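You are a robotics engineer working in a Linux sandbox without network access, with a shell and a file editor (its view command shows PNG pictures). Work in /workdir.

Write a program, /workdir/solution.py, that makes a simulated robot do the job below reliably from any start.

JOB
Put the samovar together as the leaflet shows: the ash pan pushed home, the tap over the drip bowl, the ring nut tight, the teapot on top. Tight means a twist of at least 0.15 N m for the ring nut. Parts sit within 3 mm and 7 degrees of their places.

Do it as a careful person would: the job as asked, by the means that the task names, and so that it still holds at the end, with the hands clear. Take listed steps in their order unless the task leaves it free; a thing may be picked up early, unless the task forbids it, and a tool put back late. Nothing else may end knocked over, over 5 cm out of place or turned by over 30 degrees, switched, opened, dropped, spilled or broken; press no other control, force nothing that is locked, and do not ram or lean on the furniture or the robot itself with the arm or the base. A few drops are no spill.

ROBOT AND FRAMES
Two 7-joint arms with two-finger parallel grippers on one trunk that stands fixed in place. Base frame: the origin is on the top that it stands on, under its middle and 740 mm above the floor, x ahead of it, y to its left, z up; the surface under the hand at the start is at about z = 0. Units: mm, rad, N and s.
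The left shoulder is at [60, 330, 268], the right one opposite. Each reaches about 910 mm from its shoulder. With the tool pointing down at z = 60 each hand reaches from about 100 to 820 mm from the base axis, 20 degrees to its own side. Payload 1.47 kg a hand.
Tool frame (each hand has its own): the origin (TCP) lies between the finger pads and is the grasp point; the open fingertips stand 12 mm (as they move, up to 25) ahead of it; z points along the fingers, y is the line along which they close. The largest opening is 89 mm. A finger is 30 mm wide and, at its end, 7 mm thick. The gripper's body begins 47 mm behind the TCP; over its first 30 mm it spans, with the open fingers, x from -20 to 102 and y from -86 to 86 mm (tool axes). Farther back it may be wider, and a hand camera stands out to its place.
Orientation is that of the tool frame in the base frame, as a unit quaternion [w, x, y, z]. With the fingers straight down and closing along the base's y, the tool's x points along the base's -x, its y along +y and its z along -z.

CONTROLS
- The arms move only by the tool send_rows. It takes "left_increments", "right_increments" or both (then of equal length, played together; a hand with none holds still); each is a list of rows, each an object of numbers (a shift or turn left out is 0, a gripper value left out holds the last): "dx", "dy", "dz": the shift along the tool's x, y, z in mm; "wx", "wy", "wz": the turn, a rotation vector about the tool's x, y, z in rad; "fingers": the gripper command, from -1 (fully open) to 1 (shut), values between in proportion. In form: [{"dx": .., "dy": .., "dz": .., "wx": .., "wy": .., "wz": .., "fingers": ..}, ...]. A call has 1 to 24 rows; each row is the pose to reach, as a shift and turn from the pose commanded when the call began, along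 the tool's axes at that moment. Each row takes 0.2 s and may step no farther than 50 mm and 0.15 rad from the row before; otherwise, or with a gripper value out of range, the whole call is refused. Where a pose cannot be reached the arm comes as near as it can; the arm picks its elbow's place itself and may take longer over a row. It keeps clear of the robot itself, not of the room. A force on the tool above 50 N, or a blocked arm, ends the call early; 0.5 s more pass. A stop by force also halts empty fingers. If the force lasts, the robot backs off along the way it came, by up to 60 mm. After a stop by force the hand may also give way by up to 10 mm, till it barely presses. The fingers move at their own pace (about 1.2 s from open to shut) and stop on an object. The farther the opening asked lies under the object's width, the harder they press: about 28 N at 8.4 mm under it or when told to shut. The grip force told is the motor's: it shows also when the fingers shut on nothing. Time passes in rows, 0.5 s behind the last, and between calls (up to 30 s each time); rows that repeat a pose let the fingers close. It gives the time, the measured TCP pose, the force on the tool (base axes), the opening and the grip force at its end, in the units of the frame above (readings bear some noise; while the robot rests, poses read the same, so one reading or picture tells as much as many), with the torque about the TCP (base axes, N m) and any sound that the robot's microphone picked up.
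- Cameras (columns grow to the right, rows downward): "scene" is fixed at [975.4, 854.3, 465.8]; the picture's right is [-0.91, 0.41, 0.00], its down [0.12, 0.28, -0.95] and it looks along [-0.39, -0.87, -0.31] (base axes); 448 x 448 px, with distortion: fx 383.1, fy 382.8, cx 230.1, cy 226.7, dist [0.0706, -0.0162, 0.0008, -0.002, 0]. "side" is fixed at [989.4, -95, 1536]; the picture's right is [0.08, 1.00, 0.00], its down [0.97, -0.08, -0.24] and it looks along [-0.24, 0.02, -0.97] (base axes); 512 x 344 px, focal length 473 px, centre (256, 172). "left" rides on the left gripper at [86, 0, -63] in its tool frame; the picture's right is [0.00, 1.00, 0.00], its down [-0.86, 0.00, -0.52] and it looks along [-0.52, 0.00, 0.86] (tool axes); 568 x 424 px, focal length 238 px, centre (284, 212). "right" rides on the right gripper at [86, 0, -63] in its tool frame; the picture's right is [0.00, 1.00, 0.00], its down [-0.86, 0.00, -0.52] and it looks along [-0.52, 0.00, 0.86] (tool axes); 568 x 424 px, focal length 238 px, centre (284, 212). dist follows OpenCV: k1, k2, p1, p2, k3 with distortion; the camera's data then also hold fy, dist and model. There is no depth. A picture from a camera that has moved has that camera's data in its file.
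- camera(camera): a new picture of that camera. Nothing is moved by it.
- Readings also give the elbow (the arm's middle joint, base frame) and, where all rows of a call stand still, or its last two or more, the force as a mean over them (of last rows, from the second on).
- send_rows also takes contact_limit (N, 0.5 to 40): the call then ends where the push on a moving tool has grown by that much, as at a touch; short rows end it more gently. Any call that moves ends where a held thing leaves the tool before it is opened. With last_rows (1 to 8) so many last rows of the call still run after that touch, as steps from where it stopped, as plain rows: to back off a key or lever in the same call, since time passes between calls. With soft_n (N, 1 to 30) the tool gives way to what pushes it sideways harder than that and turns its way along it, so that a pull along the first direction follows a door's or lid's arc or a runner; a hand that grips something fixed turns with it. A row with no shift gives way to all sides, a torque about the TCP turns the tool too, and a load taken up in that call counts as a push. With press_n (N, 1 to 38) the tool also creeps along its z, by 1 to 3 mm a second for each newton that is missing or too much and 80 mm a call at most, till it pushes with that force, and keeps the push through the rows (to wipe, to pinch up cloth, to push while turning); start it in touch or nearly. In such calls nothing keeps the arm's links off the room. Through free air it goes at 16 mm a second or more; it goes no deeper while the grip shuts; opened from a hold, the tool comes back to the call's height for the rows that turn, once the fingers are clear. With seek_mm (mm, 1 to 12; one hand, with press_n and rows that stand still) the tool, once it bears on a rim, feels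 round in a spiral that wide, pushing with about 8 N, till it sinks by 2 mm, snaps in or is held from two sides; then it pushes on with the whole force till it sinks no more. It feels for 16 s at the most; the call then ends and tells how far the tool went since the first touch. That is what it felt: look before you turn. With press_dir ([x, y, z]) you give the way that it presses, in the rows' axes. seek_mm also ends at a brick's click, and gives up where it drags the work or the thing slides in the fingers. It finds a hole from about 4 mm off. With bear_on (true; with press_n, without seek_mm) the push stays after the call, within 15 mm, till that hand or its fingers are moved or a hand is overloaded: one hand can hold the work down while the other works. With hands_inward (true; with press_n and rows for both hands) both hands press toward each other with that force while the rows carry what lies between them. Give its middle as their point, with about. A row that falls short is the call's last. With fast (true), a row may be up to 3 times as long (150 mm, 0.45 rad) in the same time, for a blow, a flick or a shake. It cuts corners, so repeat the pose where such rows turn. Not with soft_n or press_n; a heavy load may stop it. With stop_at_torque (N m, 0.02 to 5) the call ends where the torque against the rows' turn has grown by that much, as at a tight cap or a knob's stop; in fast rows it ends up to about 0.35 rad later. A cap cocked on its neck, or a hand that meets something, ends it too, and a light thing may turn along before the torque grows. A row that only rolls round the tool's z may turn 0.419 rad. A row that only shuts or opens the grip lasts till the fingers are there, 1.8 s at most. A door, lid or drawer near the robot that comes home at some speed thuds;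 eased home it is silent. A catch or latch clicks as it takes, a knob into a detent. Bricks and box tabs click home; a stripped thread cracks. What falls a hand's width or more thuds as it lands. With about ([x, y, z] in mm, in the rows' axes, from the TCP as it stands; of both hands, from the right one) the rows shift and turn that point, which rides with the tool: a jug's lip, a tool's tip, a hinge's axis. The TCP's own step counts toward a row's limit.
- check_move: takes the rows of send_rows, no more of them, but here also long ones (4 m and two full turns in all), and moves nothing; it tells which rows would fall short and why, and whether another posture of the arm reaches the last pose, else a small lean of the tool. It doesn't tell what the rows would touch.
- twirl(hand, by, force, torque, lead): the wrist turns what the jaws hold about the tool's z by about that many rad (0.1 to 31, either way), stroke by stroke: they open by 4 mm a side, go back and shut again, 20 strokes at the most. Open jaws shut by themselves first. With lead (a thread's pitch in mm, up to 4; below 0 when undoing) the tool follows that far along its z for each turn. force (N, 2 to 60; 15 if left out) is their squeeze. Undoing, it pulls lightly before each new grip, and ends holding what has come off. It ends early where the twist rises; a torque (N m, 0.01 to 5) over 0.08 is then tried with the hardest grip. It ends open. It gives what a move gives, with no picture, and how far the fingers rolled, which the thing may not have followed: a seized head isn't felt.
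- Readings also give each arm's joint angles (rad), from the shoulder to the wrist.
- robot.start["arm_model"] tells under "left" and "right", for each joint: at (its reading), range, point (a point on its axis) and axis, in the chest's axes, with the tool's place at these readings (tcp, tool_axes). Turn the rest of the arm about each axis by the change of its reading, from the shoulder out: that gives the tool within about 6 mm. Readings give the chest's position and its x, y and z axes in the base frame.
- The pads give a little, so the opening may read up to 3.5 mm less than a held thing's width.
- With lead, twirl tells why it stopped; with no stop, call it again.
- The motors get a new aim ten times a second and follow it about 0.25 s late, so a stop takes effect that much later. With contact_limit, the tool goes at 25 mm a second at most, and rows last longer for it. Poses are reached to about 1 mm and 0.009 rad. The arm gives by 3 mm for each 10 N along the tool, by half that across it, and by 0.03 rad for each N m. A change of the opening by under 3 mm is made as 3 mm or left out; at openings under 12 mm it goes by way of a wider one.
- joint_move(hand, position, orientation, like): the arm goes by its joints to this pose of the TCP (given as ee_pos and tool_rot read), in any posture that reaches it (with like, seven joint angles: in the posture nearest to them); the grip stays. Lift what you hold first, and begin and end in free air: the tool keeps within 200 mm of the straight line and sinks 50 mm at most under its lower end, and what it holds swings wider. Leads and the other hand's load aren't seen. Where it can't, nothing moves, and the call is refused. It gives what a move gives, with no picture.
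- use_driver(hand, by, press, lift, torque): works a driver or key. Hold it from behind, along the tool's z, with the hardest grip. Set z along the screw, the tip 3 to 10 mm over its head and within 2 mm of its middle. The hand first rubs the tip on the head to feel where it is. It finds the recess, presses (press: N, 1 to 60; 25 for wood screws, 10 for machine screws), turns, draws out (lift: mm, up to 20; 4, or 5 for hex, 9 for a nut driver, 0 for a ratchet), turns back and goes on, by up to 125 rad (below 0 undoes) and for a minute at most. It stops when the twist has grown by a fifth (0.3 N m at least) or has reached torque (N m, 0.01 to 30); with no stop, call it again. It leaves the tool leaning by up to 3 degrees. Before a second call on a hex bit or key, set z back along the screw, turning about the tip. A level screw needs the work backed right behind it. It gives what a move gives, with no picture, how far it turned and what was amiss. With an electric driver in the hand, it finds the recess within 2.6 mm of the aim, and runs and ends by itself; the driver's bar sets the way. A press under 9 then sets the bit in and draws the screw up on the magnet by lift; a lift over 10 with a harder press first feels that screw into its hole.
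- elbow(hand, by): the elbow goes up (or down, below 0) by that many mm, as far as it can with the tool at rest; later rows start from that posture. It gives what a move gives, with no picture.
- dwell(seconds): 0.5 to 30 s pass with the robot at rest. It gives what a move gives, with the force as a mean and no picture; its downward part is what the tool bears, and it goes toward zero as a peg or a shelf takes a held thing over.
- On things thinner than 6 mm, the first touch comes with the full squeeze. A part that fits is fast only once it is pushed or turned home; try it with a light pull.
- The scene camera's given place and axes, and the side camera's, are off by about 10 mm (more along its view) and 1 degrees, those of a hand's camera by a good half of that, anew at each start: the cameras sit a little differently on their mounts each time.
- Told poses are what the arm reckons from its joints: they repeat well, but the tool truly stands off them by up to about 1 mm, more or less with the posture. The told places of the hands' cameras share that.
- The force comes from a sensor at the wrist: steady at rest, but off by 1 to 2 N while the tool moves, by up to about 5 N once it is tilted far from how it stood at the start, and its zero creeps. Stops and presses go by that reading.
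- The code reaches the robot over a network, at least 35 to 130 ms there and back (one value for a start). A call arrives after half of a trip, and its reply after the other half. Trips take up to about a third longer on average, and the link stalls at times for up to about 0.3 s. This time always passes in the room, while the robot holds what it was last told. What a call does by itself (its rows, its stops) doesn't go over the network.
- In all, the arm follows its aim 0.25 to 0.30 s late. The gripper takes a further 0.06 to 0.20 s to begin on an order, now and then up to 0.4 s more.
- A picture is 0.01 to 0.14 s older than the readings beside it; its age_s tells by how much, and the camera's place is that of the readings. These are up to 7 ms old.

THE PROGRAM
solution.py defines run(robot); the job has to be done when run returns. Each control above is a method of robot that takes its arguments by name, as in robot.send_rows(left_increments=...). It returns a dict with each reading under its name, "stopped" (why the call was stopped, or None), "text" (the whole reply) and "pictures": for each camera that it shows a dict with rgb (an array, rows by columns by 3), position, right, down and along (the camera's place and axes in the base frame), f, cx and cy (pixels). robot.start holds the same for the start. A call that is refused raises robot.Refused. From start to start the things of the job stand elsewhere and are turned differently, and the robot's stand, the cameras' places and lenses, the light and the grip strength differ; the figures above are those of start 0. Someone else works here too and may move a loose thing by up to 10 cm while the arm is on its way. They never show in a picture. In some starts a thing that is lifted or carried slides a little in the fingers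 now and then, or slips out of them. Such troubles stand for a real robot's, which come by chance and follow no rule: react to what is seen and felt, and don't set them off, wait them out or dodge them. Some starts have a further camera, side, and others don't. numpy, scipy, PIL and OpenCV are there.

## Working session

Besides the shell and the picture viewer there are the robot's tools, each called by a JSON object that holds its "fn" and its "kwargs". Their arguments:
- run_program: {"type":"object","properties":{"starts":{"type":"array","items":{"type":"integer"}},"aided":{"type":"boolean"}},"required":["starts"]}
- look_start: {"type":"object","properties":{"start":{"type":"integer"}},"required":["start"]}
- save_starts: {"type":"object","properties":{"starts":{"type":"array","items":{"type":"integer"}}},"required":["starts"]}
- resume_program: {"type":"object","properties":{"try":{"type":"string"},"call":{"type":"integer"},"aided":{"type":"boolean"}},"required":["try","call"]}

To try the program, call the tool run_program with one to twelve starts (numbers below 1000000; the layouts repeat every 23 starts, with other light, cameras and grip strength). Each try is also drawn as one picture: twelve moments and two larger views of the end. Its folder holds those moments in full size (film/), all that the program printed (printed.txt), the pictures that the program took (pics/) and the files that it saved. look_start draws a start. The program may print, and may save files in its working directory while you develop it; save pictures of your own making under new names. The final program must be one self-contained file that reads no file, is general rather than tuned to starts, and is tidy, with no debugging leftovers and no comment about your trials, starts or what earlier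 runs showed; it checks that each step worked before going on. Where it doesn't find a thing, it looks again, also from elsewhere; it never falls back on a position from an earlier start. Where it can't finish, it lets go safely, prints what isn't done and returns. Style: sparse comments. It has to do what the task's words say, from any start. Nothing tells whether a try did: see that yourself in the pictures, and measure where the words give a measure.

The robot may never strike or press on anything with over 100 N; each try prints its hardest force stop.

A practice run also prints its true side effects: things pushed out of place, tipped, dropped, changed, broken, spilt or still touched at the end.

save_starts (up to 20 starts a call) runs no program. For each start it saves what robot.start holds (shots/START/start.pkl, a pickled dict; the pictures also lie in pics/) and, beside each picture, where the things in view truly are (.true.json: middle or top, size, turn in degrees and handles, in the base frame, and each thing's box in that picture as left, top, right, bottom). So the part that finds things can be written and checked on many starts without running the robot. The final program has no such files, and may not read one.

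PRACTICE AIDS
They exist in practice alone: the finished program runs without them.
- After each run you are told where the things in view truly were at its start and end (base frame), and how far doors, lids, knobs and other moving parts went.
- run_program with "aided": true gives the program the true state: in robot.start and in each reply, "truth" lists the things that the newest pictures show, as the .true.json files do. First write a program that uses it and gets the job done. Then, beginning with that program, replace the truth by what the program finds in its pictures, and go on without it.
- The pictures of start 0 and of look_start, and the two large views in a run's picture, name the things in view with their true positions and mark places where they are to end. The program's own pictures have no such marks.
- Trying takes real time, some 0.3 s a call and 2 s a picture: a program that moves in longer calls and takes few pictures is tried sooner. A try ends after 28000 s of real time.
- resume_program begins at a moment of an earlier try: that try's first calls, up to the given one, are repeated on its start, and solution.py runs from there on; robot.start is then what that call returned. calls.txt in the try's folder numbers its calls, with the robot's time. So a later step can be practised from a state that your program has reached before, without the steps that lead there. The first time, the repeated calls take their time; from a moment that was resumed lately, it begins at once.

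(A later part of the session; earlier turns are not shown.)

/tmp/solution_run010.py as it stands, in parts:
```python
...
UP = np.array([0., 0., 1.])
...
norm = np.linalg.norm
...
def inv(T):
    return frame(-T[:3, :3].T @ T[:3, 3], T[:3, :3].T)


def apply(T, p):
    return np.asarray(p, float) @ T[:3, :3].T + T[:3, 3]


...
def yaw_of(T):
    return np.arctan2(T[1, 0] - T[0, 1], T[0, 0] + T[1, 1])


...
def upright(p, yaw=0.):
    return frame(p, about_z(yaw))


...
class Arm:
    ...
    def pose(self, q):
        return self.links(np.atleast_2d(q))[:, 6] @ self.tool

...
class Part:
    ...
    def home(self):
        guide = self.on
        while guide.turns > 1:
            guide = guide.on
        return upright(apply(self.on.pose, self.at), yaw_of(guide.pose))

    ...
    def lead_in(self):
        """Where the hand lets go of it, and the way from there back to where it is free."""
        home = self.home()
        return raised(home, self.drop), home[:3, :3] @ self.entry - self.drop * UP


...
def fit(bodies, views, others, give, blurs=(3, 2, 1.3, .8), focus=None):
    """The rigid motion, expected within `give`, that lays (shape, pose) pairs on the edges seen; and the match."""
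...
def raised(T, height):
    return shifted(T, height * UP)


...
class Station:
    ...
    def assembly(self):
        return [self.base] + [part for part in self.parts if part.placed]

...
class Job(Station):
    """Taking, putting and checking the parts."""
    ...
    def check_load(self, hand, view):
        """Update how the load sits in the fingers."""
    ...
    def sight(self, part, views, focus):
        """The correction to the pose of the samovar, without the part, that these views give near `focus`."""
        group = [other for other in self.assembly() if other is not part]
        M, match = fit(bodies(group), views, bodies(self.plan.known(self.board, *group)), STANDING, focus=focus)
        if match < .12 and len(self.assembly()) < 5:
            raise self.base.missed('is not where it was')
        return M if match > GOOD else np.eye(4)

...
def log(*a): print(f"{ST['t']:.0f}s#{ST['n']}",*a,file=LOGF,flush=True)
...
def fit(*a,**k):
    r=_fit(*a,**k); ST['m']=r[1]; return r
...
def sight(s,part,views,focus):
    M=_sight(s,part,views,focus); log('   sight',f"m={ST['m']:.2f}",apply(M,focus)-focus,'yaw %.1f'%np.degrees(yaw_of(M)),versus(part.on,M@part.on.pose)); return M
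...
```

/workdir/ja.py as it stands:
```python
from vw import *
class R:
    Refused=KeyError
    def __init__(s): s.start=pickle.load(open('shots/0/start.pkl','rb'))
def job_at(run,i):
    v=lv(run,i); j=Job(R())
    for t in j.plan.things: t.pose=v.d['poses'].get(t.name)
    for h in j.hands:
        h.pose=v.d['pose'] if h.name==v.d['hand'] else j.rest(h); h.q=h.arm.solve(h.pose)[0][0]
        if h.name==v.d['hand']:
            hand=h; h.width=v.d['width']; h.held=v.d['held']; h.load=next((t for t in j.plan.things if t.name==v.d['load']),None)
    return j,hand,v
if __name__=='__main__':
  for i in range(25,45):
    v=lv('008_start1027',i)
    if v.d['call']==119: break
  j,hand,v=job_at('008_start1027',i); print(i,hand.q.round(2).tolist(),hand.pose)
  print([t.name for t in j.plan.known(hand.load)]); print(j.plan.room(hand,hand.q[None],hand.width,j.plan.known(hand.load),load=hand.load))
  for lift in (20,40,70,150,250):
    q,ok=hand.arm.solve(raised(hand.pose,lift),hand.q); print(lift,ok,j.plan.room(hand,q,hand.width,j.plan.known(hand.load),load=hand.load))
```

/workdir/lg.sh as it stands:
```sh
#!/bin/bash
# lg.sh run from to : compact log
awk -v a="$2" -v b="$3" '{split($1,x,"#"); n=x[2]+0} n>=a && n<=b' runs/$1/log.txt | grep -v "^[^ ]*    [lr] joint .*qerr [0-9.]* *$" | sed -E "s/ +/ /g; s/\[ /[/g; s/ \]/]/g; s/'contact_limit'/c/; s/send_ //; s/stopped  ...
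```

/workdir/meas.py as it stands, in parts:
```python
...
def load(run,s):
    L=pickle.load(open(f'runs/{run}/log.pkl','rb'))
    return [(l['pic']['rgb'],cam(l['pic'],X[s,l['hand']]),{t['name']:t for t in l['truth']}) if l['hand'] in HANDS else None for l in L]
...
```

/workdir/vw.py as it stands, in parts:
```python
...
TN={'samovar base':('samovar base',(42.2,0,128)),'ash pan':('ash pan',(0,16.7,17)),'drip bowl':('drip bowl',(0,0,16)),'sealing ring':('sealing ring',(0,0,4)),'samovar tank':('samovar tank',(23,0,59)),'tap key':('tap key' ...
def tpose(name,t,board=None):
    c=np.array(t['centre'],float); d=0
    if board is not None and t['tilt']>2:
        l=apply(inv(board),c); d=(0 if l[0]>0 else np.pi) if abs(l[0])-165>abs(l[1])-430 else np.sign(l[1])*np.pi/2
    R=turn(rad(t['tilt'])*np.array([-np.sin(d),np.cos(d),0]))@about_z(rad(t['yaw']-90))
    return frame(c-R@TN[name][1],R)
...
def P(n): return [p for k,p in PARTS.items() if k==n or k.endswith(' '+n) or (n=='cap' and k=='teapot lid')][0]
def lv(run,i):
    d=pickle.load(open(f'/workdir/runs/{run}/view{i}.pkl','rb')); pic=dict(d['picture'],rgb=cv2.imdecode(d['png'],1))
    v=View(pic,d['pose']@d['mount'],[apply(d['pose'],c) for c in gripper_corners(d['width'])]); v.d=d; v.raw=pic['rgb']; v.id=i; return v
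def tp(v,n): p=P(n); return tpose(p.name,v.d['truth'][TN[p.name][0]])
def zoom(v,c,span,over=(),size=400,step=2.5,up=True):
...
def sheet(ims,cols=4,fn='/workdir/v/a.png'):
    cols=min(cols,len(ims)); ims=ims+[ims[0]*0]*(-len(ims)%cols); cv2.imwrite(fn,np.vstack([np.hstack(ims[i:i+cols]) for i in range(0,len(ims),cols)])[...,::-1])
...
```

```bash
cd /workdir; tail -1 runs/010_start2070/log.txt | cut -c1-900; ./lg.sh 010_start2070 108 137 150 | grep -v " fit \| sight "; echo; ./lg.sh 010_start2070 205 232 170
```

```text
1508s#531 END ['103:the ash pan will not go in', '115:the ash pan is not where it was', '136:no clear way for the arm', '276:the sealing ring will not go in', '326:the sealing ring was not found', '360:the sealing ring was not found', '394:the sealing ring was not found', '428:the sealing ring was not found', '462:the sealing ring was not found', '496:the sealing ring was not found', '530:the sealing ring was not found']
589s#108 l [1.9 0.1 12.1] {c: 5} at [551.3 75.4 49.6] F [0.7 -0.6 0.9] w 15.7 26.5 STOP4 the force on the tool cha 
603s#109 l [0 0 0] at [551.2 75.6 49.5] F [0.2 -0.2 0.] w 24.8 0.1 
613s#110 l [0. -0. -25.] at [546.9 76.9 73.4] F [-0.2 -0.3 0.1] w 24.8 0.1 
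619s#111 l [0. -0.1 -45.] at [539.6 78.5 118.2] F [-0.2 -0.2 0.] w 24.8 0.0 
619s#111 fetch ash pan 
619s#111 inspect ash pan left 
665s#115 settle ash pan [35, 36] m=0.22 [614.6 64. 13.5] err [3.4 9.5 0.9] tilt 9.4/0 yaw 11.8
665s#115 SETBACK inspect the ash pan is not where it was
665s#115 mount ash pan 
665s#115 search ash pan 
732s#121 find ash pan [608.9 49.1 12.1] tilt 0 err [-0.1 0.3 0.1] tilt 0.0/0 yaw 0.1
732s#121 fetch ash pan 
738s#122 inspect ash pan right 
744s#127 settle ash pan [40, 41] m=0.66 [607.6 50.5 10.7] err [-1.4 1.8 -1.3] tilt 0.0/0 yaw 0.3
748s#129 r [0 0 0] at [539. 90.1 117.4] F [0.4 -0.1 0.3] w 34.3 0.1 
748s#130 settle ash pan [40, 41, 42] m=0.67 [607.6 50.6 10.9] err [-1.4 1.8 -1.] tilt 0.1/0 yaw 0.4
748s#130 grasp ash pan right 
750s#131 r [-0.4 -0.9 35.4] {c: 8} at [545.5 82.8 82.9] F [0.4 -0.1 0.1] w 34.3 0.0 
753s#132 r [0.4 0.9 34.7] {c: 6} at [553.3 78. 49.3] F [0.2 -0.2 0.5] w 34.3 0.1 
755s#133 r [0 0 0] at [553.3 78.1 49.4] F [0.7 -0.1 0.7] w 15.7 26.5 
756s#134 r [-3.9 0. -14.5] at [552.8 78.2 64.4] F [0.2 0. -0.7] w 15.7 26.2 
758s#135 r [-11.6 0.1 -43.5] at [552.7 77.8 109.5] F [0.4 -0.1 -0.8] w 15.7 26.4 
758s#136 insert right 
758s#136 SETBACK insert no clear way for the arm
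758s#136 mount ash pan 
758s#136 put_away right 
758s#136 set_down right 

873s#207 sight m=0.45 [-0.9 0.3 0.3] yaw 0.1 err [-0.5 -0.3 1.] tilt 0.2/0 yaw -0.5
873s#207 fit drip bowl [59, 60] m=0.61 [654.3 -76.6 20.6] err [0.3 -1.5 0.6] tilt 0.2/0
873s#207 fit drip bowl [59, 60] m=0.64 [654.3 -77.1 20.7] err [0.3 -1.8 0.7] tilt 1.3/0
873s#207 MEASURED drip bowl True [0.3 1.9 0.2] ang 0.2 true [0.1 0.9 0.5] 0 err [0.3 -1.5 0.6] tilt 0.2/0
873s#207 mount sealing ring 
873s#207 fetch sealing ring 
877s#208 inspect sealing ring right 
884s#212 settle sealing ring [61, 62] m=0.74 [745.8 -177.7 9.4] err [-0.6 2.3 -1.9] tilt 22.7/22
890s#214 r [0 0 0] at [750.8 -191. 102.8] F [0.2 0.2 0.2] w 82.9 0.0 
890s#215 settle sealing ring [61, 62, 63] m=0.76 [745.8 -177.7 9.5] err [-0.7 2.3 -1.8] tilt 22.9/22
890s#215 fit sealing ring [63] m=0.79 [745.6 -177.7 9.6] err [-0.8 2.3 -1.7] tilt 23.1/22
890s#215 grasp sealing ring right 
893s#216 r [-0.4 0.1 34.8] {c: 8} at [753.6 -184.5 68.6] F [0.2 0.1 0.1] w 82.9 0.0 
895s#217 r [0.4 -0.8 35.4] {c: 6} at [756.9 -177.7 34.4] F [0.3 0. 0.1] w 82.9 0.1 
897s#218 r [0 0 0] at [756.9 -177.7 34.5] F [0.3 0.1 0.4] w 59.1 16.8 
899s#219 r [2.2 -2. -14.7] at [756.9 -177.3 48.7] F [0.2 -0.1 -0.2] w 59.1 16.4 
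901s#220 r [6.6 -6.1 -44.1] at [756.9 -177. 94.3] F [0.3 0.3 0.] w 59.1 16.1 
901s#221 fit sealing ring [64] m=0.69 [745.3 -176.9 69.8] err [-1.1 2.1 -1.5] tilt 22.8/22
901s#221 insert right 
905s#224 r [-0.2 0.4 0.2] {c: 8} at [550.1 -76.6 317.5] F [0.4 0.2 -0.1] w 59.1 16.3 
905s#225 fit sealing ring [65] m=0.59 [549. -76.5 291.1] err [-1.1 1.4 -0.9] tilt 2.2/0
905s#225 sight m=0.43 [1. 3.1 -0.] yaw -0.0 err [0.5 2.8 1.] tilt 0.3/0 yaw -0.6
907s#226 r [-4. -1.8 14.] {c: 8} at [552.9 -73.2 303.4] F [0.4 0.2 -0.1] w 59.1 16.1 
907s#227 fit sealing ring [66] m=0.63 [550.7 -73.8 277.1] err [-1.2 1.2 -0.9] tilt 1.4/2
907s#227 sight m=0.49 [2.2 1.6 -0.] yaw 0.0 err [1.7 1.3 1.] tilt 0.3/0 yaw -0.5
907s#227 feed right 
908s#228 r [-3.4 1.7 5.] {c: 5} at [552.7 -75. 297.2] F [0.6 0.1 0.1] w 59.1 16.3 
910s#229 r [-20.3 -0.3 37.9] {c: 6} at [551.7 -74. 281.4] F [-2.4 0.7 1.6] w 59.1 16.5 STOP3 the force on the tool cha 
911s#230 r [10.3 1.1 -16.9] at [554.7 -75.3 302.] F [0.4 0.1 -0.1] w 59.1 16.4 
911s#231 fit sealing ring [67] m=0.63 [552. -76.4 276.7] err [-0.3 1. -0.4] tilt 11.2/17
911s#231 sight m=0.49 [1. 3. -0.1] yaw -0.0 err [0.5 2.7 0.9] tilt 0.3/0 yaw -0.5
913s#232 r [-4.8 -3.5 3.7] {c: 5} at [550.5 -73.5 295.7] F [0.2 0. 0.] w 59.1 16.2 
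```

```bash
cd /workdir; ./lg.sh 010_start2070 232 300 140 | grep -v sight | awk 'NR<16 || NR>48' | head -50; export OMP_NUM_THREADS=1 OPENBLAS_NUM_THREADS=1; cat > t.py <<'E'
from vw import *
ims=[]
for i in (65,66,67,69):
    v=lv('010_start2070',i); b=tp(v,'base'); c=apply(b,(0,0,262)); r=v.d['pose']@v.d['held']
    print(v.d['truth'].get('sealing ring'))
    ims+=[zoom(v,c,110,size=300),zoom(v,c,110,[(P('base').shape,b),(P('ring').shape,r)],size=300)]
sheet(ims[::2]+ims[1::2],4)
E
python3 t.py
```

```text
913s#232 r [-4.8 -3.5 3.7] {c: 5} at [550.5 -73.5 295.7] F [0.2 0. 0.] w 59.1 16.2 
914s#233 r [-26.9 -0.8 33.1] {c: 6} at [550.2 -73.8 283.6] F [0.5 0.1 0.6] w 58.8 15.5 STOP3 the force on the tool cha 
915s#234 r [11.4 -0.5 -11.8] at [551.4 -72. 300.5] F [0.5 0.2 -0.3] w 58.8 15.5 
915s#235 fit sealing ring [68] m=0.58 [550.8 -72.6 273.9] err [-2.2 -0.1 -1.2] tilt 6.8/30
917s#236 r [0.6 0.6 4.6] {c: 5} at [554.1 -71.4 297.1] F [0.4 0.1 -0.1] w 58.8 15.3 
918s#237 r [-24.6 -5.2 35.1] {c: 6} at [553.7 -68.2 282.] F [0.2 2.6 -0.5] w 58.4 14.8 STOP3 the force on the tool cha 
920s#238 r [10.9 4.5 -15.1] at [556.2 -72.4 301.4] F [2.3 3.1 -0.9] w 58.4 14.4 
920s#239 fit sealing ring [69] m=0.59 [554.9 -76.3 275.8] err [-3.2 -0.5 -1.2] tilt 3.3/39
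921s#240 r [-4. -6.9 2.4] {c: 5} at [551.5 -69. 296.7] F [2.2 0.6 0.2] w 58.4 16.1 
923s#241 r [-22.9 -7.3 36.6] {c: 6} at [551.6 -69.2 282.5] F [2.8 -1.1 0.7] w 58.4 15.7 STOP3 the force on the tool cha 
924s#242 r [10.4 0.7 -14.1] at [551.1 -65.5 300.1] F [0.5 0.1 -0.1] w 58.4 16.6 
924s#243 fit sealing ring [70] m=0.54 [550.3 -70. 276.2] err [-1.7 0.1 0.2] tilt 2.1/34
926s#244 r [-4.2 6.2 4.3] {c: 5} at [553.6 -72. 295.8] F [1.7 2.6 0.6] w 58.4 16.5 
927s#245 r [-24.8 -4.8 36.3] {c: 6} at [552. -70.3 282.9] F [-1.9 2.8 0.9] w 58.4 16.2 STOP3 the force on the tool cha 
929s#246 r [9.5 4. -12.] at [555.4 -72.7 298.6] F [1.3 3.8 -0.5] w 58.4 16.1 
963s#277 r [-164.3 -30.4 242.6] {c: 5} at [547.2 -66.3 295.1] F [3.9 0.9 0.4] w 58.1 16.4 STOP3 the force on the tool cha 
965s#278 r [0 0 0] at [545.7 -66.4 295.2] F [0.5 0.3 0.3] w 70.3 0.0 
966s#279 r [-0. -0.1 -25.] at [533.1 -72.8 315.6] F [0.4 0.1 0.1] w 70.3 0.0 
968s#280 r [0.3 0. -45.] at [510.6 -84.4 353.7] F [0.6 0. 0.1] w 70.3 0.1 
968s#280 search sealing ring 
980s#291 find sealing ring NONE
980s#291 survey 
984s#292 l [0 0 0] at [309.9 460.1 517.6] F [0.3 0.2 -0.2] w 88.9 0.1 
985s#293 r [0 0 0] at [477.1 -70.3 227.4] F [0.5 0.2 0.3] w 88.5 0.0 
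{'name': 'sealing ring', 'centre': [550.0, -78.0, 296.0], 'size': [60.0, 60.0, 8.0], 'yaw': 68.0, 'tilt': 0, 'foot_top_z': [292.0, 300.0]}
{'name': 'sealing ring', 'centre': [552.0, -75.0, 282.0], 'size': [60.0, 60.0, 8.0], 'yaw': 68.0, 'tilt': 2, 'foot_top_z': [277.0, 288.0]}
{'name': 'sealing ring', 'centre': [553.0, -77.0, 281.0], 'size': [60.0, 60.0, 8.0], 'yaw': 70.0, 'tilt': 17, 'foot_top_z': [265.0, 297.0]}
{'name': 'sealing ring', 'centre': [558.0, -76.0, 281.0], 'size': [60.0, 60.0, 8.0], 'yaw': 80.0, 'tilt': 39, 'foot_top_z': [252.0, 310.0]}
```

View /workdir/v/a.png

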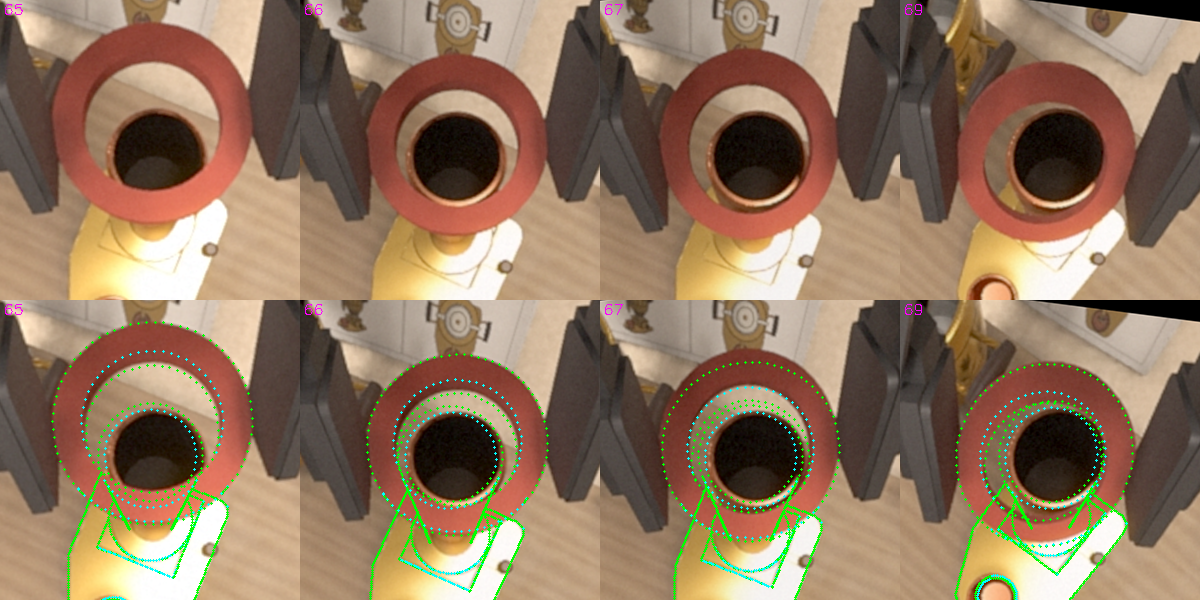

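```bash
cd /workdir; export OMP_NUM_THREADS=1 OPENBLAS_NUM_THREADS=1; cat > t.py <<'E'
from vw import *
import re,collections
for f in sorted(glob.glob('runs/010*/log.txt')):
    run=f.split('/')[1]; Z=collections.defaultdict(list); att=collections.defaultdict(list); part=None; prev=''
    for l in open(f):
        w=l.split(None,1)[1]
        if w.startswith('fetch'): part=w[6:w.index('(')].strip().split()[-1]
        if w.startswith('feed'): att[part].append(1); infeed=True
        if w.startswith(('measure','tighten','mount')): infeed=False
        if w.startswith('sight') and att.get(part) and infeed: att[part][-1]+=1
        if w.startswith('insert'): infeed=False
        m=re.match(r'settle (.*) \[(\d+), (\d+)\] m=(\S+) .*tilt \S+/(\d+)',w)
        if m and float(m.group(4))>.5 and int(m.group(5))<1:
            vs=[lv(run,int(m.group(k))) for k in(2,3)]; p=P(m.group(1))
            t=vs[1].d['truth'].get(TN[p.name][0])
            if not t: continue
            T=tpose(p.name,t); T[2,3]=12*(T[2,3]>6)
            M,mm=fit([(p.shape,T)],vs,[],(5,5,5,.003,.003,.1)); e=(M@T)[:3,3]-T[:3,3]
            Z[vs[0].d['hand']].append(f"{p.name.split()[-1][:3]}{e[2]:+.1f}")
    print(run[-4:],'L',*Z['left'],'| R',*Z['right'],'\n     retries',{k:v for k,v in att.items() if max(v)>1})
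E
python3 t.py
```

```text
2070 L pan+0.8 pan+0.1 bow+1.7 | R pan-1.7 
     retries {'pan': [13, 1], 'ring': [13]}
2071 L inf+0.7 pan-0.0 pan-0.1 pan-1.1 | R 
     retries {}
2073 L pan-0.4 | R bow-0.1 rin-0.4 tan-0.5 key-1.5 lid+1.6 nut-0.6 nut-0.9 nut-0.9 cro-0.5 tea-0.7 inf+0.6 
     retries {'ring': [7]}
2075 L pan+0.4 pan+0.5 tan+0.7 key+0.1 lid+1.5 cro+0.1 tea-0.5 inf-0.0 lid-0.4 lid-0.2 | R rin-0.3 nut-0.2 nut-0.0 nut+0.1 nut-0.1 
     retries {'bowl': [2]}
2077 L pan-0.3 lid-1.5 | R bow+0.5 bow+0.5 tan-0.0 tan-0.6 key+0.8 lid+0.6 nut-0.1 cro-0.7 tea-0.4 tea-0.4 
     retries {'bowl': [1, 3, 13, 1], 'tank': [2]}
2079 L | R pan-0.5 bow+0.1 tan+0.1 tan+0.2 tan+0.4 tan-0.0 
     retries {}
2080 L | R pan-0.2 bow-0.4 tan-1.5 key-0.4 nut-0.6 cro-1.3 tea-0.7 inf-0.8 lid-0.9 
     retries {'nut': [3]}
2084 L | R pan-1.7 pan-1.7 pan-2.0 pan-1.5 pan-2.1 pan-1.8 pan-1.5 pan-2.0 pan-1.1 pan-1.4 
     retries {}
2088 L tan-0.4 tan+0.4 tan+0.5 tan+0.2 pan+0.6 pan+0.9 bow+0.2 | R bas-1.2 bas-2.1 bas+0.4 pan-1.1 rin-0.9 key+0.3 lid+0.6 nut-0.8 nut-0.7 cro-0.8 tea-0.4 inf-1.0 lid-1.1 
     retries {'tank': [4]}
2089 L | R tan-0.3 pan-0.4 pan+0.5 pan+0.6 
     retries {}
2090 L tea-0.9 tea-0.6 pan+0.1 bow-0.5 bow-1.3 lid+1.2 tea-0.7 inf+0.7 lid-1.2 | R tan-0.8 key+0.6 lid+1.0 cro-0.4 
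     retries {}
2092 L tea-0.1 | R pan-1.8 bow-1.1 bow-0.4 rin-2.2 tan+0.5 key-0.0 lid+0.5 nut-1.1 cro-0.9 tea-1.9 tea-1.9 inf-1.0 
     retries {'tank': [3]}
```

```bash
cd /workdir; show(){ awk -v p="$2" '$0~"mount "p{on=1} on&&/insert/{go=1} go{print; if(/measure|tighten|SETBACK/) exit}' runs/010_start$1/log.txt > /tmp/x.txt; mkdir -p runs/_x; cp /tmp/x.txt runs/_x/log.txt; ./lg.sh _x 0 9999 132 | sed -E 's/ w [0-9.]+ [0-9.]+//; s/the force on.*//; s/^[0-9]+s//' | head -${3:-24}; rm -r runs/_x; echo; }; show 2073 sealing 22; show 2077 drip 30; show 2088 "samovar tank" 20; show 2092 "samovar tank" 18; show 2080 "ring nut" 18
```

```text
#109 insert right 
#112 r [-0.3 -1.2 -0.3] {c: 8} at [550.7 -133.4 311.3] F [0.1 -0.3 -0.1] 
#113 fit sealing ring [36] m=0.66 [549.8 -133.8 289.4] err [-0.2 0.2 0.4] tilt 0.1/1
#113 sight m=0.47 [2.4 0. -0.2] yaw -0.1 err [1.5 1.1 -0.1] tilt 0.1/0 yaw 0.2
#114 r [3.1 1.9 13.5] {c: 8} at [553.8 -133.5 298.4] F [0.1 -0.3 0.2] 
#115 fit sealing ring [37] m=0.64 [553.1 -133.7 276.5] err [0.1 0.3 0.5] tilt 0.3/1
#115 sight m=0.43 [2.6 -0. -0.1] yaw -0.0 err [1.6 1. -0.1] tilt 0.1/0 yaw 0.2
#115 feed right 
#116 r [0.3 0.5 6.6] {c: 5} at [553.7 -133.5 291.9] F [-0.3 -0.1 0.7] 
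#117 r [0.4 -0.4 43.4] {c: 6} at [553.1 -133.8 285.2] F [-0.2 -0.5 0.] STOP2 
#118 r [0.1 0.2 -10.3] at [554.2 -133.5 296.9] F [0.3 -0.2 -0.1] 
#119 fit sealing ring [38] m=0.66 [553.7 -133.7 273.8] err [-0.8 -0.1 -0.2] tilt 8.2/7
#119 sight m=0.44 [2.9 0.3 -0.2] yaw -0.1 err [0.9 1.3 -0.1] tilt 0.1/0 yaw 0.2
#120 r [5.5 1. 4.3] {c: 5} at [559.7 -131.7 291.] F [0.5 -0.3 0.1] 
#121 r [6. -1.3 42.] {c: 6} at [559.9 -131.6 289.1] F [0.2 -0.1 0.] STOP2 
#122 r [-2.1 -0.4 -6.3] at [558.1 -131.3 296.2] F [0.6 -0.3 0.4] 
#123 fit sealing ring [39] m=0.67 [554.9 -133.8 274.2] err [-0.8 0.3 0.2] tilt 5.2/6
#123 sight m=0.47 [0.8 -0.7 -0.] yaw -0.0 err [-1.1 0.4 0.1] tilt 0.1/0 yaw 0.2
#124 r [-1.3 1. 4.4] {c: 5} at [557.3 -133.7 291.7] F [0.2 0.1 0.] 
#125 r [2.1 -1.7 43.] {c: 6} at [557.7 -133.3 289.7] F [0.4 -0.2 0.4] STOP2 
#126 r [-1.6 -0.3 -5.9] at [555. -133.6 295.5] F [0.2 -0.4 0.2] 
#127 fit sealing ring [40] m=0.65 [553.3 -135.3 274.] err [-0.5 -0.2 -0.] tilt 2.1/3

#81 insert left 
#83 l [0.2 0.1 0.1] {c: 8} at [651.7 -122.1 87.8] F [-0.6 0.6 -0.5] 
#84 fit drip bowl [28] m=0.53 [651.2 -126.2 44.8] err [-0.8 -0. -1.2] tilt 0.8/0
#84 sight m=0.49 [-0.4 0.1 0.] yaw -0.4 err [-2.8 0.2 0.2] tilt 0.2/0 yaw -0.0
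#85 l [-10. -0.2 9.7] {c: 8} at [651.9 -121.7 73.8] F [-0.9 0.5 -0.7] 
#86 fit drip bowl [29] m=0.54 [651.3 -125. 30.6] err [-1.7 -0. -1.4] tilt 0.1/1
#86 sight m=0.49 [-2. -0.2 0.] yaw -0.4 err [-4.4 -0.1 0.2] tilt 0.2/0 yaw -0.1
#86 feed left 
#87 l [-3.7 1.4 4.5] {c: 5} at [650.2 -121.6 68.2] F [-0.7 0.7 -0.6] 
#88 l [-5.2 0.3 6.1] {c: 6} at [651.4 -122.7 65.5] F [-0.9 1.2 4.7] 
#89 l [0 0 0] at [651.4 -122.7 65.4] F [-1. 0.5 -0.1] 
#90 l [0. -0. -25.] at [649.7 -104.8 78.5] F [-0.8 0.6 0.] 
#91 l [-0. -0. -45.] at [649.9 -74.1 111.2] F [-0.7 0.6 0.] 
#91 measure drip bowl 

#285 insert right 
#288 r [-0.6 -0.2 0.] {c: 8} at [719.3 -236.1 407.5] F [0.1 0.6 -6.3] 
#289 fit tank [79] m=0.54 [671.9 -192.8 289.] err [-1.1 2.1 0.6] tilt 2.6/3 yaw 0.7
#289 sight m=0.32 [1.2 -1.5 -0.] yaw 0.0 err [1.1 0.7 0.5] tilt 0.0/0 yaw -0.0
#290 r [-6.2 1.2 8.7] {c: 8} at [721.5 -235.9 397.1] F [0.4 0.6 -6.1] 
#291 fit tank [80] m=0.48 [675.9 -202.7 277.6] err [0.1 1.3 0.6] tilt 2.3/1 yaw 0.2
#291 sight m=0.47 [-1.7 -0.7 0.] yaw 0.0 err [-1.8 1.5 0.6] tilt 0.0/0 yaw -0.1
#291 feed right 
#292 r [-6. -2.7 7.] {c: 5} at [719.7 -234.9 388.] F [0.1 0.9 -6.6] 
#293 r [-116.8 -5.6 128.6] {c: 6} at [720.6 -234.4 327.8] F [2.1 -1.1 -5.9] STOP8 
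#294 r [43.1 1.3 -46.5] at [718.6 -233.3 391.7] F [0.1 0.5 -6.3] 
#295 fit tank [81] m=0.56 [665. -194.7 272.8] err [-1.7 2.1 -0.2] tilt 2.7/2 yaw 0.4
#295 sight m=0.48 [1. -1.5 -0.] yaw -0.0 err [0.9 0.7 0.5] tilt 0.0/0 yaw -0.1
#296 r [-0.2 2.7 -1.2] {c: 5} at [721.5 -235.5 392.1] F [-0.1 0.8 -6.4] 
#297 r [-116.6 -13.2 128.1] {c: 6} at [720.4 -235.1 328.] F [-0.5 1. -6.3] STOP8 
#298 r [45.7 4.8 -49.3] at [721.3 -235.2 395.8] F [0.1 0.9 -6.5] 
#299 fit tank [82] m=0.47 [674.7 -201.9 275.8] err [0. 1.4 0.] tilt 1.9/1 yaw -0.1
#299 sight m=0.34 [0.2 0.8 0.] yaw 0.0 err [0.1 2.9 0.5] tilt 0.0/0 yaw -0.1
#300 r [-3.9 -1.1 6.1] {c: 5} at [721.8 -233.8 389.2] F [0.1 0.6 -6.3] 
#301 r [-117.3 -6.7 127.9] {c: 6} at [721.2 -233.5 343.] F [0.9 -0.3 -5.9] STOP6 

#149 insert right 
#152 r [1. -0.2 -1.5] {c: 8} at [616.3 -111. 409.7] F [-0.8 1.1 -6.4] 
#153 fit tank [47] m=0.29 [558.1 -124.7 288.3] err [-2.2 -18.3 5.6] tilt 3.0/17 yaw 4.4
#153 fit tank [47] m=0.27 [555.3 -123.7 286.4] err [-3.5 -17.8 3.2] tilt 2.3/17 yaw 4.2
#153 fit tank [47] m=0.27 [563.7 -142.2 293.9] err [-0.6 -26.1 11.3] tilt 12.8/17 yaw 5.4
#153 fit tank [47] m=0.18 [560.1 -143.8 285.9] err [-0.9 -28.4 2.4] tilt 11.9/17 yaw 3.8
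#153 fit tank [47] m=0.30 [545.9 -103.5 293.1] err [-8.6 -9.1 7.5] tilt 9.4/17 yaw 2.5
#153 fit tank [47] m=0.33 [546.7 -103.6 286.5] err [-8.5 -8.6 1.4] tilt 8.7/17 yaw 2.9
#153 fit tank [47] m=0.20 [562.5 -168.9 300.3] err [-0.3 -40.3 12.9] tilt 27.0/17 yaw -0.4
#153 fit tank [47] m=0.21 [562.6 -168.7 292.3] err [0.1 -40.2 4.9] tilt 26.8/17 yaw -0.3
#153 fit tank [47] m=0.19 [543.7 -84.2 299.9] err [-9. 2.1 11.5] tilt 19.6/17 yaw 7.3
#153 fit tank [47] m=0.25 [547.9 -84.8 286.9] err [-7. 2.3 -0.2] tilt 17.8/17 yaw 6.5
#153 sight m=0.12 [0. 0. 0.] yaw 0.0 err [0. -0.3 -0.3] tilt 0.1/0 yaw -0.1
#154 r [-11.9 -1. 6.9] {c: 8} at [615.8 -113.7 397.] F [0. 1.9 -2.8] 
#155 fit tank [48] m=0.28 [552.9 -124.5 280.9] err [1.9 -17.4 6.4] tilt 2.6/18 yaw 6.7
#155 fit tank [48] m=0.22 [553.1 -126.5 271.1] err [1.1 -16.5 -3.2] tilt 4.8/18 yaw 7.5
#155 fit tank [48] m=0.22 [560.3 -143.2 278.3] err [5.3 -26.9 4.1] tilt 11.4/18 yaw 7.4
#155 fit tank [48] m=0.22 [561.1 -143.5 269.6] err [6.2 -27.3 -4.7] tilt 12.2/18 yaw 4.7

#233 insert right 
#236 r [-0.3 1.4 0.1] {c: 8} at [500.6 -177.9 316.6] F [0.6 0.3 -1.2] 
#237 fit ring nut [68] m=0.60 [500.3 -177.1 289.9] err [0.2 -0.1 -0.1] tilt 0.5/0
#237 sight m=0.51 [-0.3 -0. 0.1] yaw -0.0 err [-1.7 -1. 0.4] tilt 0.1/0 yaw 0.5
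#238 r [-0.1 -1.3 13.5] {c: 8} at [498.9 -177. 303.3] F [0.9 -0.4 -1.] 
#239 fit ring nut [69] m=0.57 [499.4 -175.9 277.1] err [1.3 -0.1 0.1] tilt 1.2/1
#239 sight m=0.46 [0.2 -0.3 -0.] yaw -0.0 err [-1.1 -1.3 0.3] tilt 0.1/0 yaw 0.5
#239 feed right 
#240 r [0.2 0.4 6.8] {c: 5} at [498.8 -176.4 296.7] F [0.8 -0.4 -0.7] 
#241 r [0.1 0.6 39.4] {c: 6} at [500.1 -176.5 281.3] F [3.5 2. -1.2] STOP3 
#242 r [-2. -0.4 -18.9] at [497.8 -178.6 299.8] F [0.9 -0.3 -1.] 
#243 fit ring nut [70] m=0.61 [497.7 -177.6 273.5] err [0.6 0.3 0.5] tilt 0.8/0
#243 sight m=0.47 [-0.7 -0. -0.] yaw 0.0 err [-2. -1. 0.3] tilt 0.1/0 yaw 0.5
#244 r [2.1 0.2 3.2] {c: 5} at [499.6 -177.1 296.4] F [0.4 -0.4 -0.8] 
#245 r [0.7 -0.4 39.] {c: 6} at [500.2 -176.4 278.] F [3.3 1.1 -1.] STOP3 
#246 r [-2.9 -0.8 -22.3] at [497.6 -178.3 300.6] F [0.6 -0.5 -0.9] 
#247 fit ring nut [71] m=0.64 [499.1 -176. 273.8] err [1.2 -0. 0.8] tilt 0.2/1
#247 sight m=0.45 [0.2 0.1 0.] yaw 0.0 err [-1.2 -0.8 0.4] tilt 0.1/0 yaw 0.5
```

```bash
cd /workdir; export OMP_NUM_THREADS=1 OPENBLAS_NUM_THREADS=1; cat > t.py <<'E'
from ja import *
ims=[]
for r,i,span in (('010_start2073',37,90),('010_start2070',66,90),('010_start2077',29,130),('010_start2080',69,90)):
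    j,hand,v=job_at(r,i); part=hand.load
    for p in j.parts[:j.parts.index(part)]: p.placed=True
    j.unseen.pose=None
    j.check_load(hand,v); place,entry=part.lead_in(); c=place[:3,3]+entry
    M=j.sight(part,[v],c)
    ims+=[zoom(v,c,span,size=300),zoom(v,c,span,[(j.base.shape,M@j.base.pose),(part.shape,part.pose)],size=300,step=4),zoom(v,c,span*2.6,size=300)]
sheet(ims[::3]+ims[1::3]+ims[2::3],4)
E
python3 t.py
```

```text
(no output)
```

View /workdir/v/a.png

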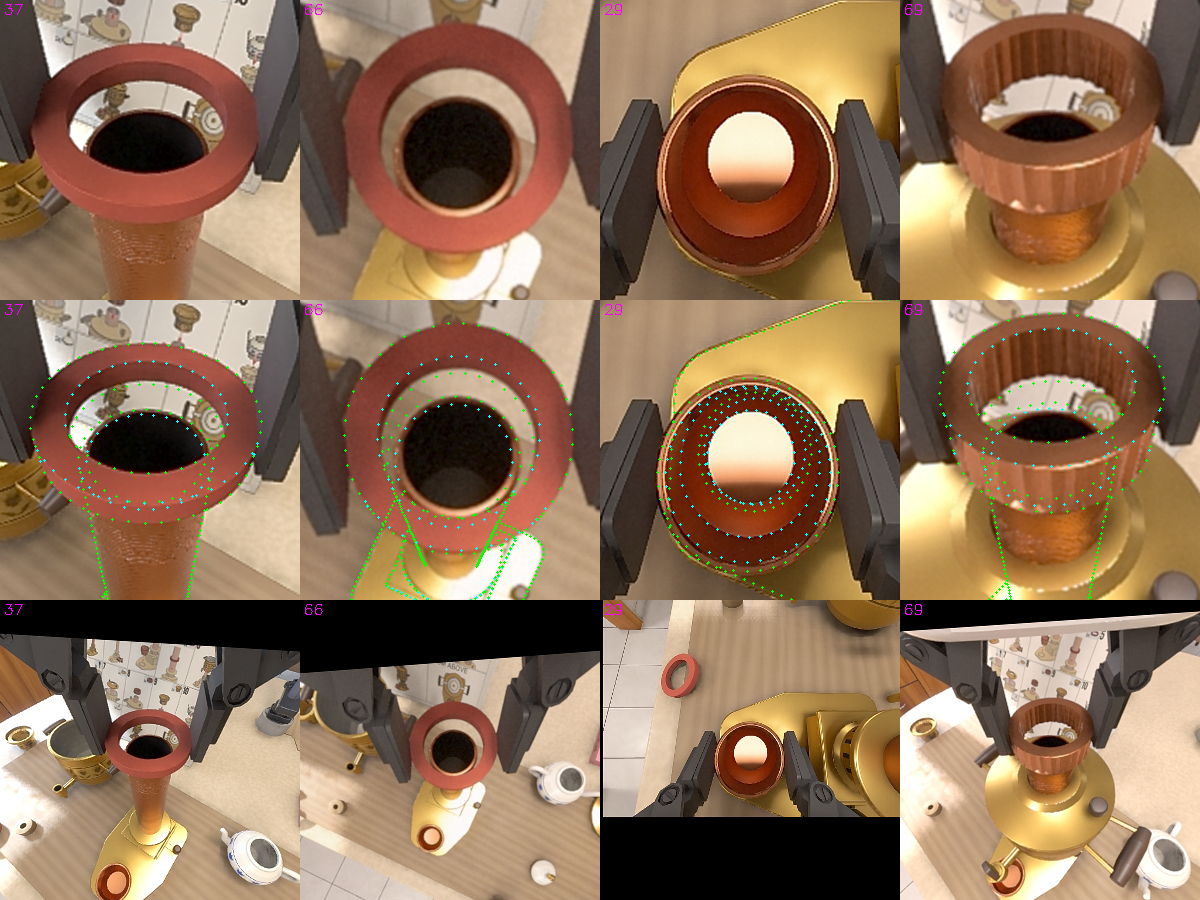

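```bash
cd /workdir; export OMP_NUM_THREADS=1 OPENBLAS_NUM_THREADS=1; cat > bm0.py <<'E'
from vw import *
import re
C=[]
for f in sorted(glob.glob('runs/009*/log.txt')+glob.glob('runs/01[0-9]*/log.txt')+glob.glob('runs/0[2-9]*/log.txt')):
    run=f.split('/')[1]; D=[]
    for i in range(500):
        g=f'runs/{run}/view{i}.pkl'
        if not os.path.exists(g): break
        d=pickle.load(open(g,'rb')); d.pop('png'); D.append(d)
    for i,d in enumerate(D):
        if d['load'] and not D[i-1]['load'] and i+2<len(D) and D[i+1]['load']==D[i+2]['load']==d['load'] and d['load']!='samovar base':
            p=P(d['load']); T=D[i+2]['truth'] or {}; on=p.on
            if TN[p.name][0] not in T: continue
            j=next((k for k in (i+2,i+1,i+3,i+4,i+5) if k<len(D) and TN[on.name][0] in (D[k]['truth'] or {})),None)
            if j is None or D[i+2]['poses'].get(on.name) is None: continue
            t=T[TN[p.name][0]]; o=D[j]['truth'][TN[on.name][0]]
            if norm((tpose(p.name,t)[:3,3]-apply(tpose(on.name,dict(o,tilt=0)),p.at+p.entry))[:2])>25: continue
            C.append(dict(run=run,i=i,part=p.name,t=t,o=o))
pickle.dump(C,open('bm.pkl','wb'))
import collections; print(len(C),collections.Counter(c['part'] for c in C),collections.Counter(c['run'][:3] for c in C))
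E
python3 bm0.py; cat > bm.py <<'E'
from ja import *
import collections
C=pickle.load(open('bm.pkl','rb'))
J=Job(R()); J.unseen.pose=None
def setup(c,phys=False):
    vs=[lv(c['run'],c['i']+k) for k in range(3)]; j=J; hand=j.hands[0]
    for t in j.plan.things: t.pose=vs[1].d['poses'].get(t.name)
    j.unseen.pose=None
    part=next(p for p in j.parts if p.name==c['part']); k=j.parts.index(part)
    for n,p in enumerate(j.parts): p.placed=n<k
    hand.load=part; hand.held=vs[0].d['held'].copy(); hand.hold=0
    if phys:
        dz=12-j.base.pose[2,3]
        for p in j.assembly(): p.pose=upright(p.pose[:3,3]+dz*UP,yaw_of(p.pose)) if p is j.base else upright([*p.pose[:2,3],p.home()[2,3]],yaw_of(p.pose))
        T=vs[0].d['poses'][part.name]; low=apply(T,part.shape.skin)[:,2].min()
        hand.held=inv(vs[0].d['pose'])@raised(vs[0].d['pose']@hand.held,(12*(low>6)-low) if low<16 else 0)
    return j,hand,part,vs
def at(hand,v): hand.pose=v.d['pose']; hand.width=v.d['width']
def score(c,part,heldT,onT):
    tip=np.array([0,-32,0.]) if part.name=='ash pan' else np.zeros(3)
    t=tpose(part.name,dict(c['t'],tilt=0)); o=tpose(part.on.name,dict(c['o'],tilt=0))
    if c['t']['tilt']>2: tip=np.array(TN[part.name][1],float)
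    if part.turns>1: tip=np.array([0,0,TN[part.name][1][2]])
    e=(apply(heldT,tip)-apply(t,tip))-(apply(onT,part.at)-apply(o,part.at))
    if part.name=='ash pan': e=(e@o[:3,0])*o[:3,0]
    return e
def bench(est,parts=None,show=2.2,**kw):
    E=collections.defaultdict(list)
    for c in C:
        if parts and not any(c['part'].endswith(p) for p in parts): continue
        try: e=est(c,**kw)
        except Setback: e=np.array([9.,9,9])
        E[c['part']].append((norm(e[:2]),c['run'][-4:],c['i']+2))
    for p,v in E.items():
        a=np.array([x[0] for x in v]); print(f"{p:13s} n={len(a)} med {np.median(a):.2f} mean {np.minimum(a,4).mean():.2f} ",*[f"{r}/{i}:{e:.1f}" for e,r,i in v if e>show])
    print('ALL %.3f'%np.mean([min(x[0],4) for v in E.values() for x in v]),flush=True)
def current(c,phys=False):
    j,hand,part,vs=setup(c,phys); place,entry=part.lead_in()
    for v in vs: at(hand,v); j.check_load(hand,v)
    M=j.sight(part,vs[2:],place[:3,3]+entry)
    return score(c,part,part.pose,M@part.on.pose)
def blind(c,phys=False):
    j,hand,part,vs=setup(c,phys); at(hand,vs[2])
    return score(c,part,hand.pose@hand.held,part.on.pose)
if __name__=='__main__':
    bench(blind,show=4); bench(current); bench(current,phys=True)
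E
time python3 bm.py
```

```text
86 Counter({'drip bowl': 11, 'ash pan': 10, 'sealing ring': 9, 'samovar tank': 7, 'tap key': 7, 'tank lid': 7, 'ring nut': 7, 'crown': 7, 'teapot': 7, 'infuser': 7, 'teapot lid': 7}) Counter({'010': 86})
ash pan       n=10 med 0.63 mean 0.82 
drip bowl     n=11 med 1.00 mean 1.47  2092/32:4.3
sealing ring  n=9 med 1.43 mean 1.67 
samovar tank  n=7 med 3.31 mean 2.91  2088/80:6.3
tap key       n=7 med 1.53 mean 1.63 
tank lid      n=7 med 1.30 mean 1.49 
ring nut      n=7 med 1.48 mean 1.50 
crown         n=7 med 1.15 mean 1.24 
teapot        n=7 med 1.67 mean 1.69 
infuser       n=7 med 1.53 mean 1.75 
teapot lid    n=7 med 1.22 mean 1.07 
ALL 1.539
ash pan       n=10 med 0.80 mean 0.85  2070/21:2.4
drip bowl     n=11 med 0.86 mean 0.94  2077/29:2.5
sealing ring  n=9 med 1.37 mean 1.53  2070/66:2.9 2090/47:2.3
samovar tank  n=7 med 2.66 mean 2.32  2075/51:2.8 2079/54:2.7 2080/45:3.2 2088/80:4.2
tap key       n=7 med 1.81 mean 2.01  2073/59:3.0 2075/59:3.1
tank lid      n=7 med 1.33 mean 1.32  2080/61:2.6
ring nut      n=7 med 1.11 mean 1.50  2080/69:2.9 2092/74:2.4
crown         n=7 med 0.91 mean 0.87 
teapot        n=7 med 2.96 mean 2.64  2075/106:3.0 2080/88:3.5 2088/130:6.2 2092/102:3.7
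infuser       n=7 med 0.81 mean 0.94 
teapot lid    n=7 med 0.73 mean 0.84 
ALL 1.391
ash pan       n=10 med 0.99 mean 1.06  2070/50:2.3
drip bowl     n=11 med 0.90 mean 0.82 
sealing ring  n=9 med 1.52 mean 1.46  2070/66:2.7 2090/47:2.4
samovar tank  n=7 med 1.60 mean 1.77  2088/80:4.2
tap key       n=7 med 2.03 mean 2.03  2073/59:2.9 2075/59:3.0
tank lid      n=7 med 1.15 mean 1.20  2080/61:2.2
ring nut      n=7 med 1.24 mean 1.24  2080/69:2.8
crown         n=7 med 0.68 mean 0.80 
teapot        n=7 med 3.45 mean 2.65  2075/106:3.6 2080/88:3.5 2088/130:6.8 2092/102:3.4
infuser       n=7 med 0.74 mean 0.96 
teapot lid    n=7 med 0.72 mean 0.86 
ALL 1.318
real	1m14.805s
user	1m11.676s
sys	0m3.095s
```

```bash
cd /workdir; export OMP_NUM_THREADS=1 OPENBLAS_NUM_THREADS=1; cat > t.py <<'E'
from bm import *
ims=[]
for c in C:
    if c['part']!='sealing ring': continue
    j,hand,part,vs=setup(c,True); place,entry=part.lead_in()
    o=tpose('samovar base',c['o']); print(c['run'],'ring true',c['t']['centre'],c['t']['tilt'],'axis true',o[:3,3],'eye',vs[2].eye-apply(o,(0,0,256)))
    for v in vs:
        at(hand,v); pri=hand.pose@hand.held; j.check_load(hand,v)
        if v is vs[0]: continue
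        M=j.sight(part,[v],place[:3,3]+entry); tr=v.d['truth']['sealing ring']['centre']
        print('   ring prior',apply(pri,(0,0,4))-tr,'fit',apply(part.pose,(0,0,4))-tr,'chimney',apply(M@j.base.pose,(0,0,256))-apply(o,(0,0,256)))
    if c['run'][-4:] in('2070','2090'):
        cc=apply(o,(0,0,260)); ims+=[zoom(v,cc,70,size=600,step=4,over=[(j.base.shape,M@j.base.pose),(part.shape,part.pose)])]
sheet(ims,2)
E
python3 t.py
```

```text
010_start2070 ring true [552.0, -75.0, 282.0] 2 axis true [549.8 -76.7  12. ] eye [ 46.5  22.1 127.2]
   ring prior [-1.1  1.5 -1.3] fit [-1.1  1.4 -0.9] chimney [ 0.5  3.4 -0. ]
   ring prior [-1.4  1.2 -0.7] fit [-1.2  1.2 -0.8] chimney [ 1.4  2.2 -0. ]
010_start2073 ring true [553.0, -134.0, 280.0] 1 axis true [ 551.8 -135.    12. ] eye [70.8 50.6 91. ]
   ring prior [-0.2  0.2  0.4] fit [-0.2  0.2  0.4] chimney [ 1.3  1.  -0.2]
   ring prior [0.  0.3 0.4] fit [0.1 0.3 0.5] chimney [ 1.6  0.9 -0.1]
010_start2075 ring true [552.0, 175.0, 281.0] 2 axis true [549.8 175.   12. ] eye [ 54.5  52.8 127.1]
   ring prior [-0.5  0.6 -0.6] fit [-0.4  0.8  0.1] chimney [ 0.5  0.8 -0.1]
   ring prior [-1.   0.   0.6] fit [-0.8  0.1  1.1] chimney [ 1.1  1.  -0.1]
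010_start2077 ring true [549.0, -125.0, 281.0] 2 axis true [ 550.8 -125.    12. ] eye [ 33.9  20.1 140.8]
   ring prior [ 0.4  0.1 -0.9] fit [ 0.5 -0.  -1.1] chimney [ 1.6  0.8 -0. ]
   ring prior [ 0.2  0.2 -1. ] fit [ 0.3  0.2 -1.3] chimney [ 1.2  1.5 -0.1]
010_start2079 ring true [552.0, -175.0, 280.0] 1 axis true [ 550.8 -175.    12. ] eye [ 50.4  13.7 129.1]
   ring prior [-0.6  0.  -0.7] fit [-0.6 -0.1 -0.5] chimney [ 0.6 -0.3 -0.1]
   ring prior [ 0.1 -0.3 -0.4] fit [ 0.2 -0.3 -0.7] chimney [ 0.4 -0.2 -0.1]
010_start2080 ring true [501.0, -176.0, 280.0] 1 axis true [ 500.8 -175.    12. ] eye [ 71.6  13.2 119.2]
   ring prior [ 0.1 -0.9 -0.4] fit [ 0.4 -0.8 -0. ] chimney [ 1.2 -1.  -0.1]
   ring prior [ 0.1 -0.8  0.1] fit [ 0.2 -0.8  0.4] chimney [ 0.9  0.7 -0. ]
010_start2088 ring true [672.0, -202.0, 280.0] 2 axis true [ 671.5 -201.1   12. ] eye [81.4 27.9 92.3]
   ring prior [-1.2  1.4 -0.6] fit [-0.7  1.6  0.1] chimney [ 0.2  1.3 -0. ]
   ring prior [-0.3  2.2 -0.1] fit [-0.2  2.2 -0. ] chimney [-0.2  1.7 -0.1]
010_start2090 ring true [439.0, -59.0, 280.0] 1 axis true [437.8 -59.3  12. ] eye [ 30.4  28.2 130.8]
   ring prior [ 0.8 -0.7  0. ] fit [ 0.8 -0.7 -0.1] chimney [ 1.2  0.4 -0.1]
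   ring prior [ 0.8 -0.8 -0.5] fit [ 0.8 -0.8 -0.7] chimney [-1.   0.9  0. ]
010_start2092 ring true [555.0, -122.0, 281.0] 0 axis true [ 555.8 -121.7   12. ] eye [84.9 19.3 86.2]
   ring prior [-0.5  0.7 -0.8] fit [-0.7  0.7 -1.1] chimney [-0.4  0.9 -0.1]
   ring prior [ 0.2  0.6 -1.4] fit [ 0.4  0.7 -1.1] chimney [-0.2  0.8 -0.1]
```

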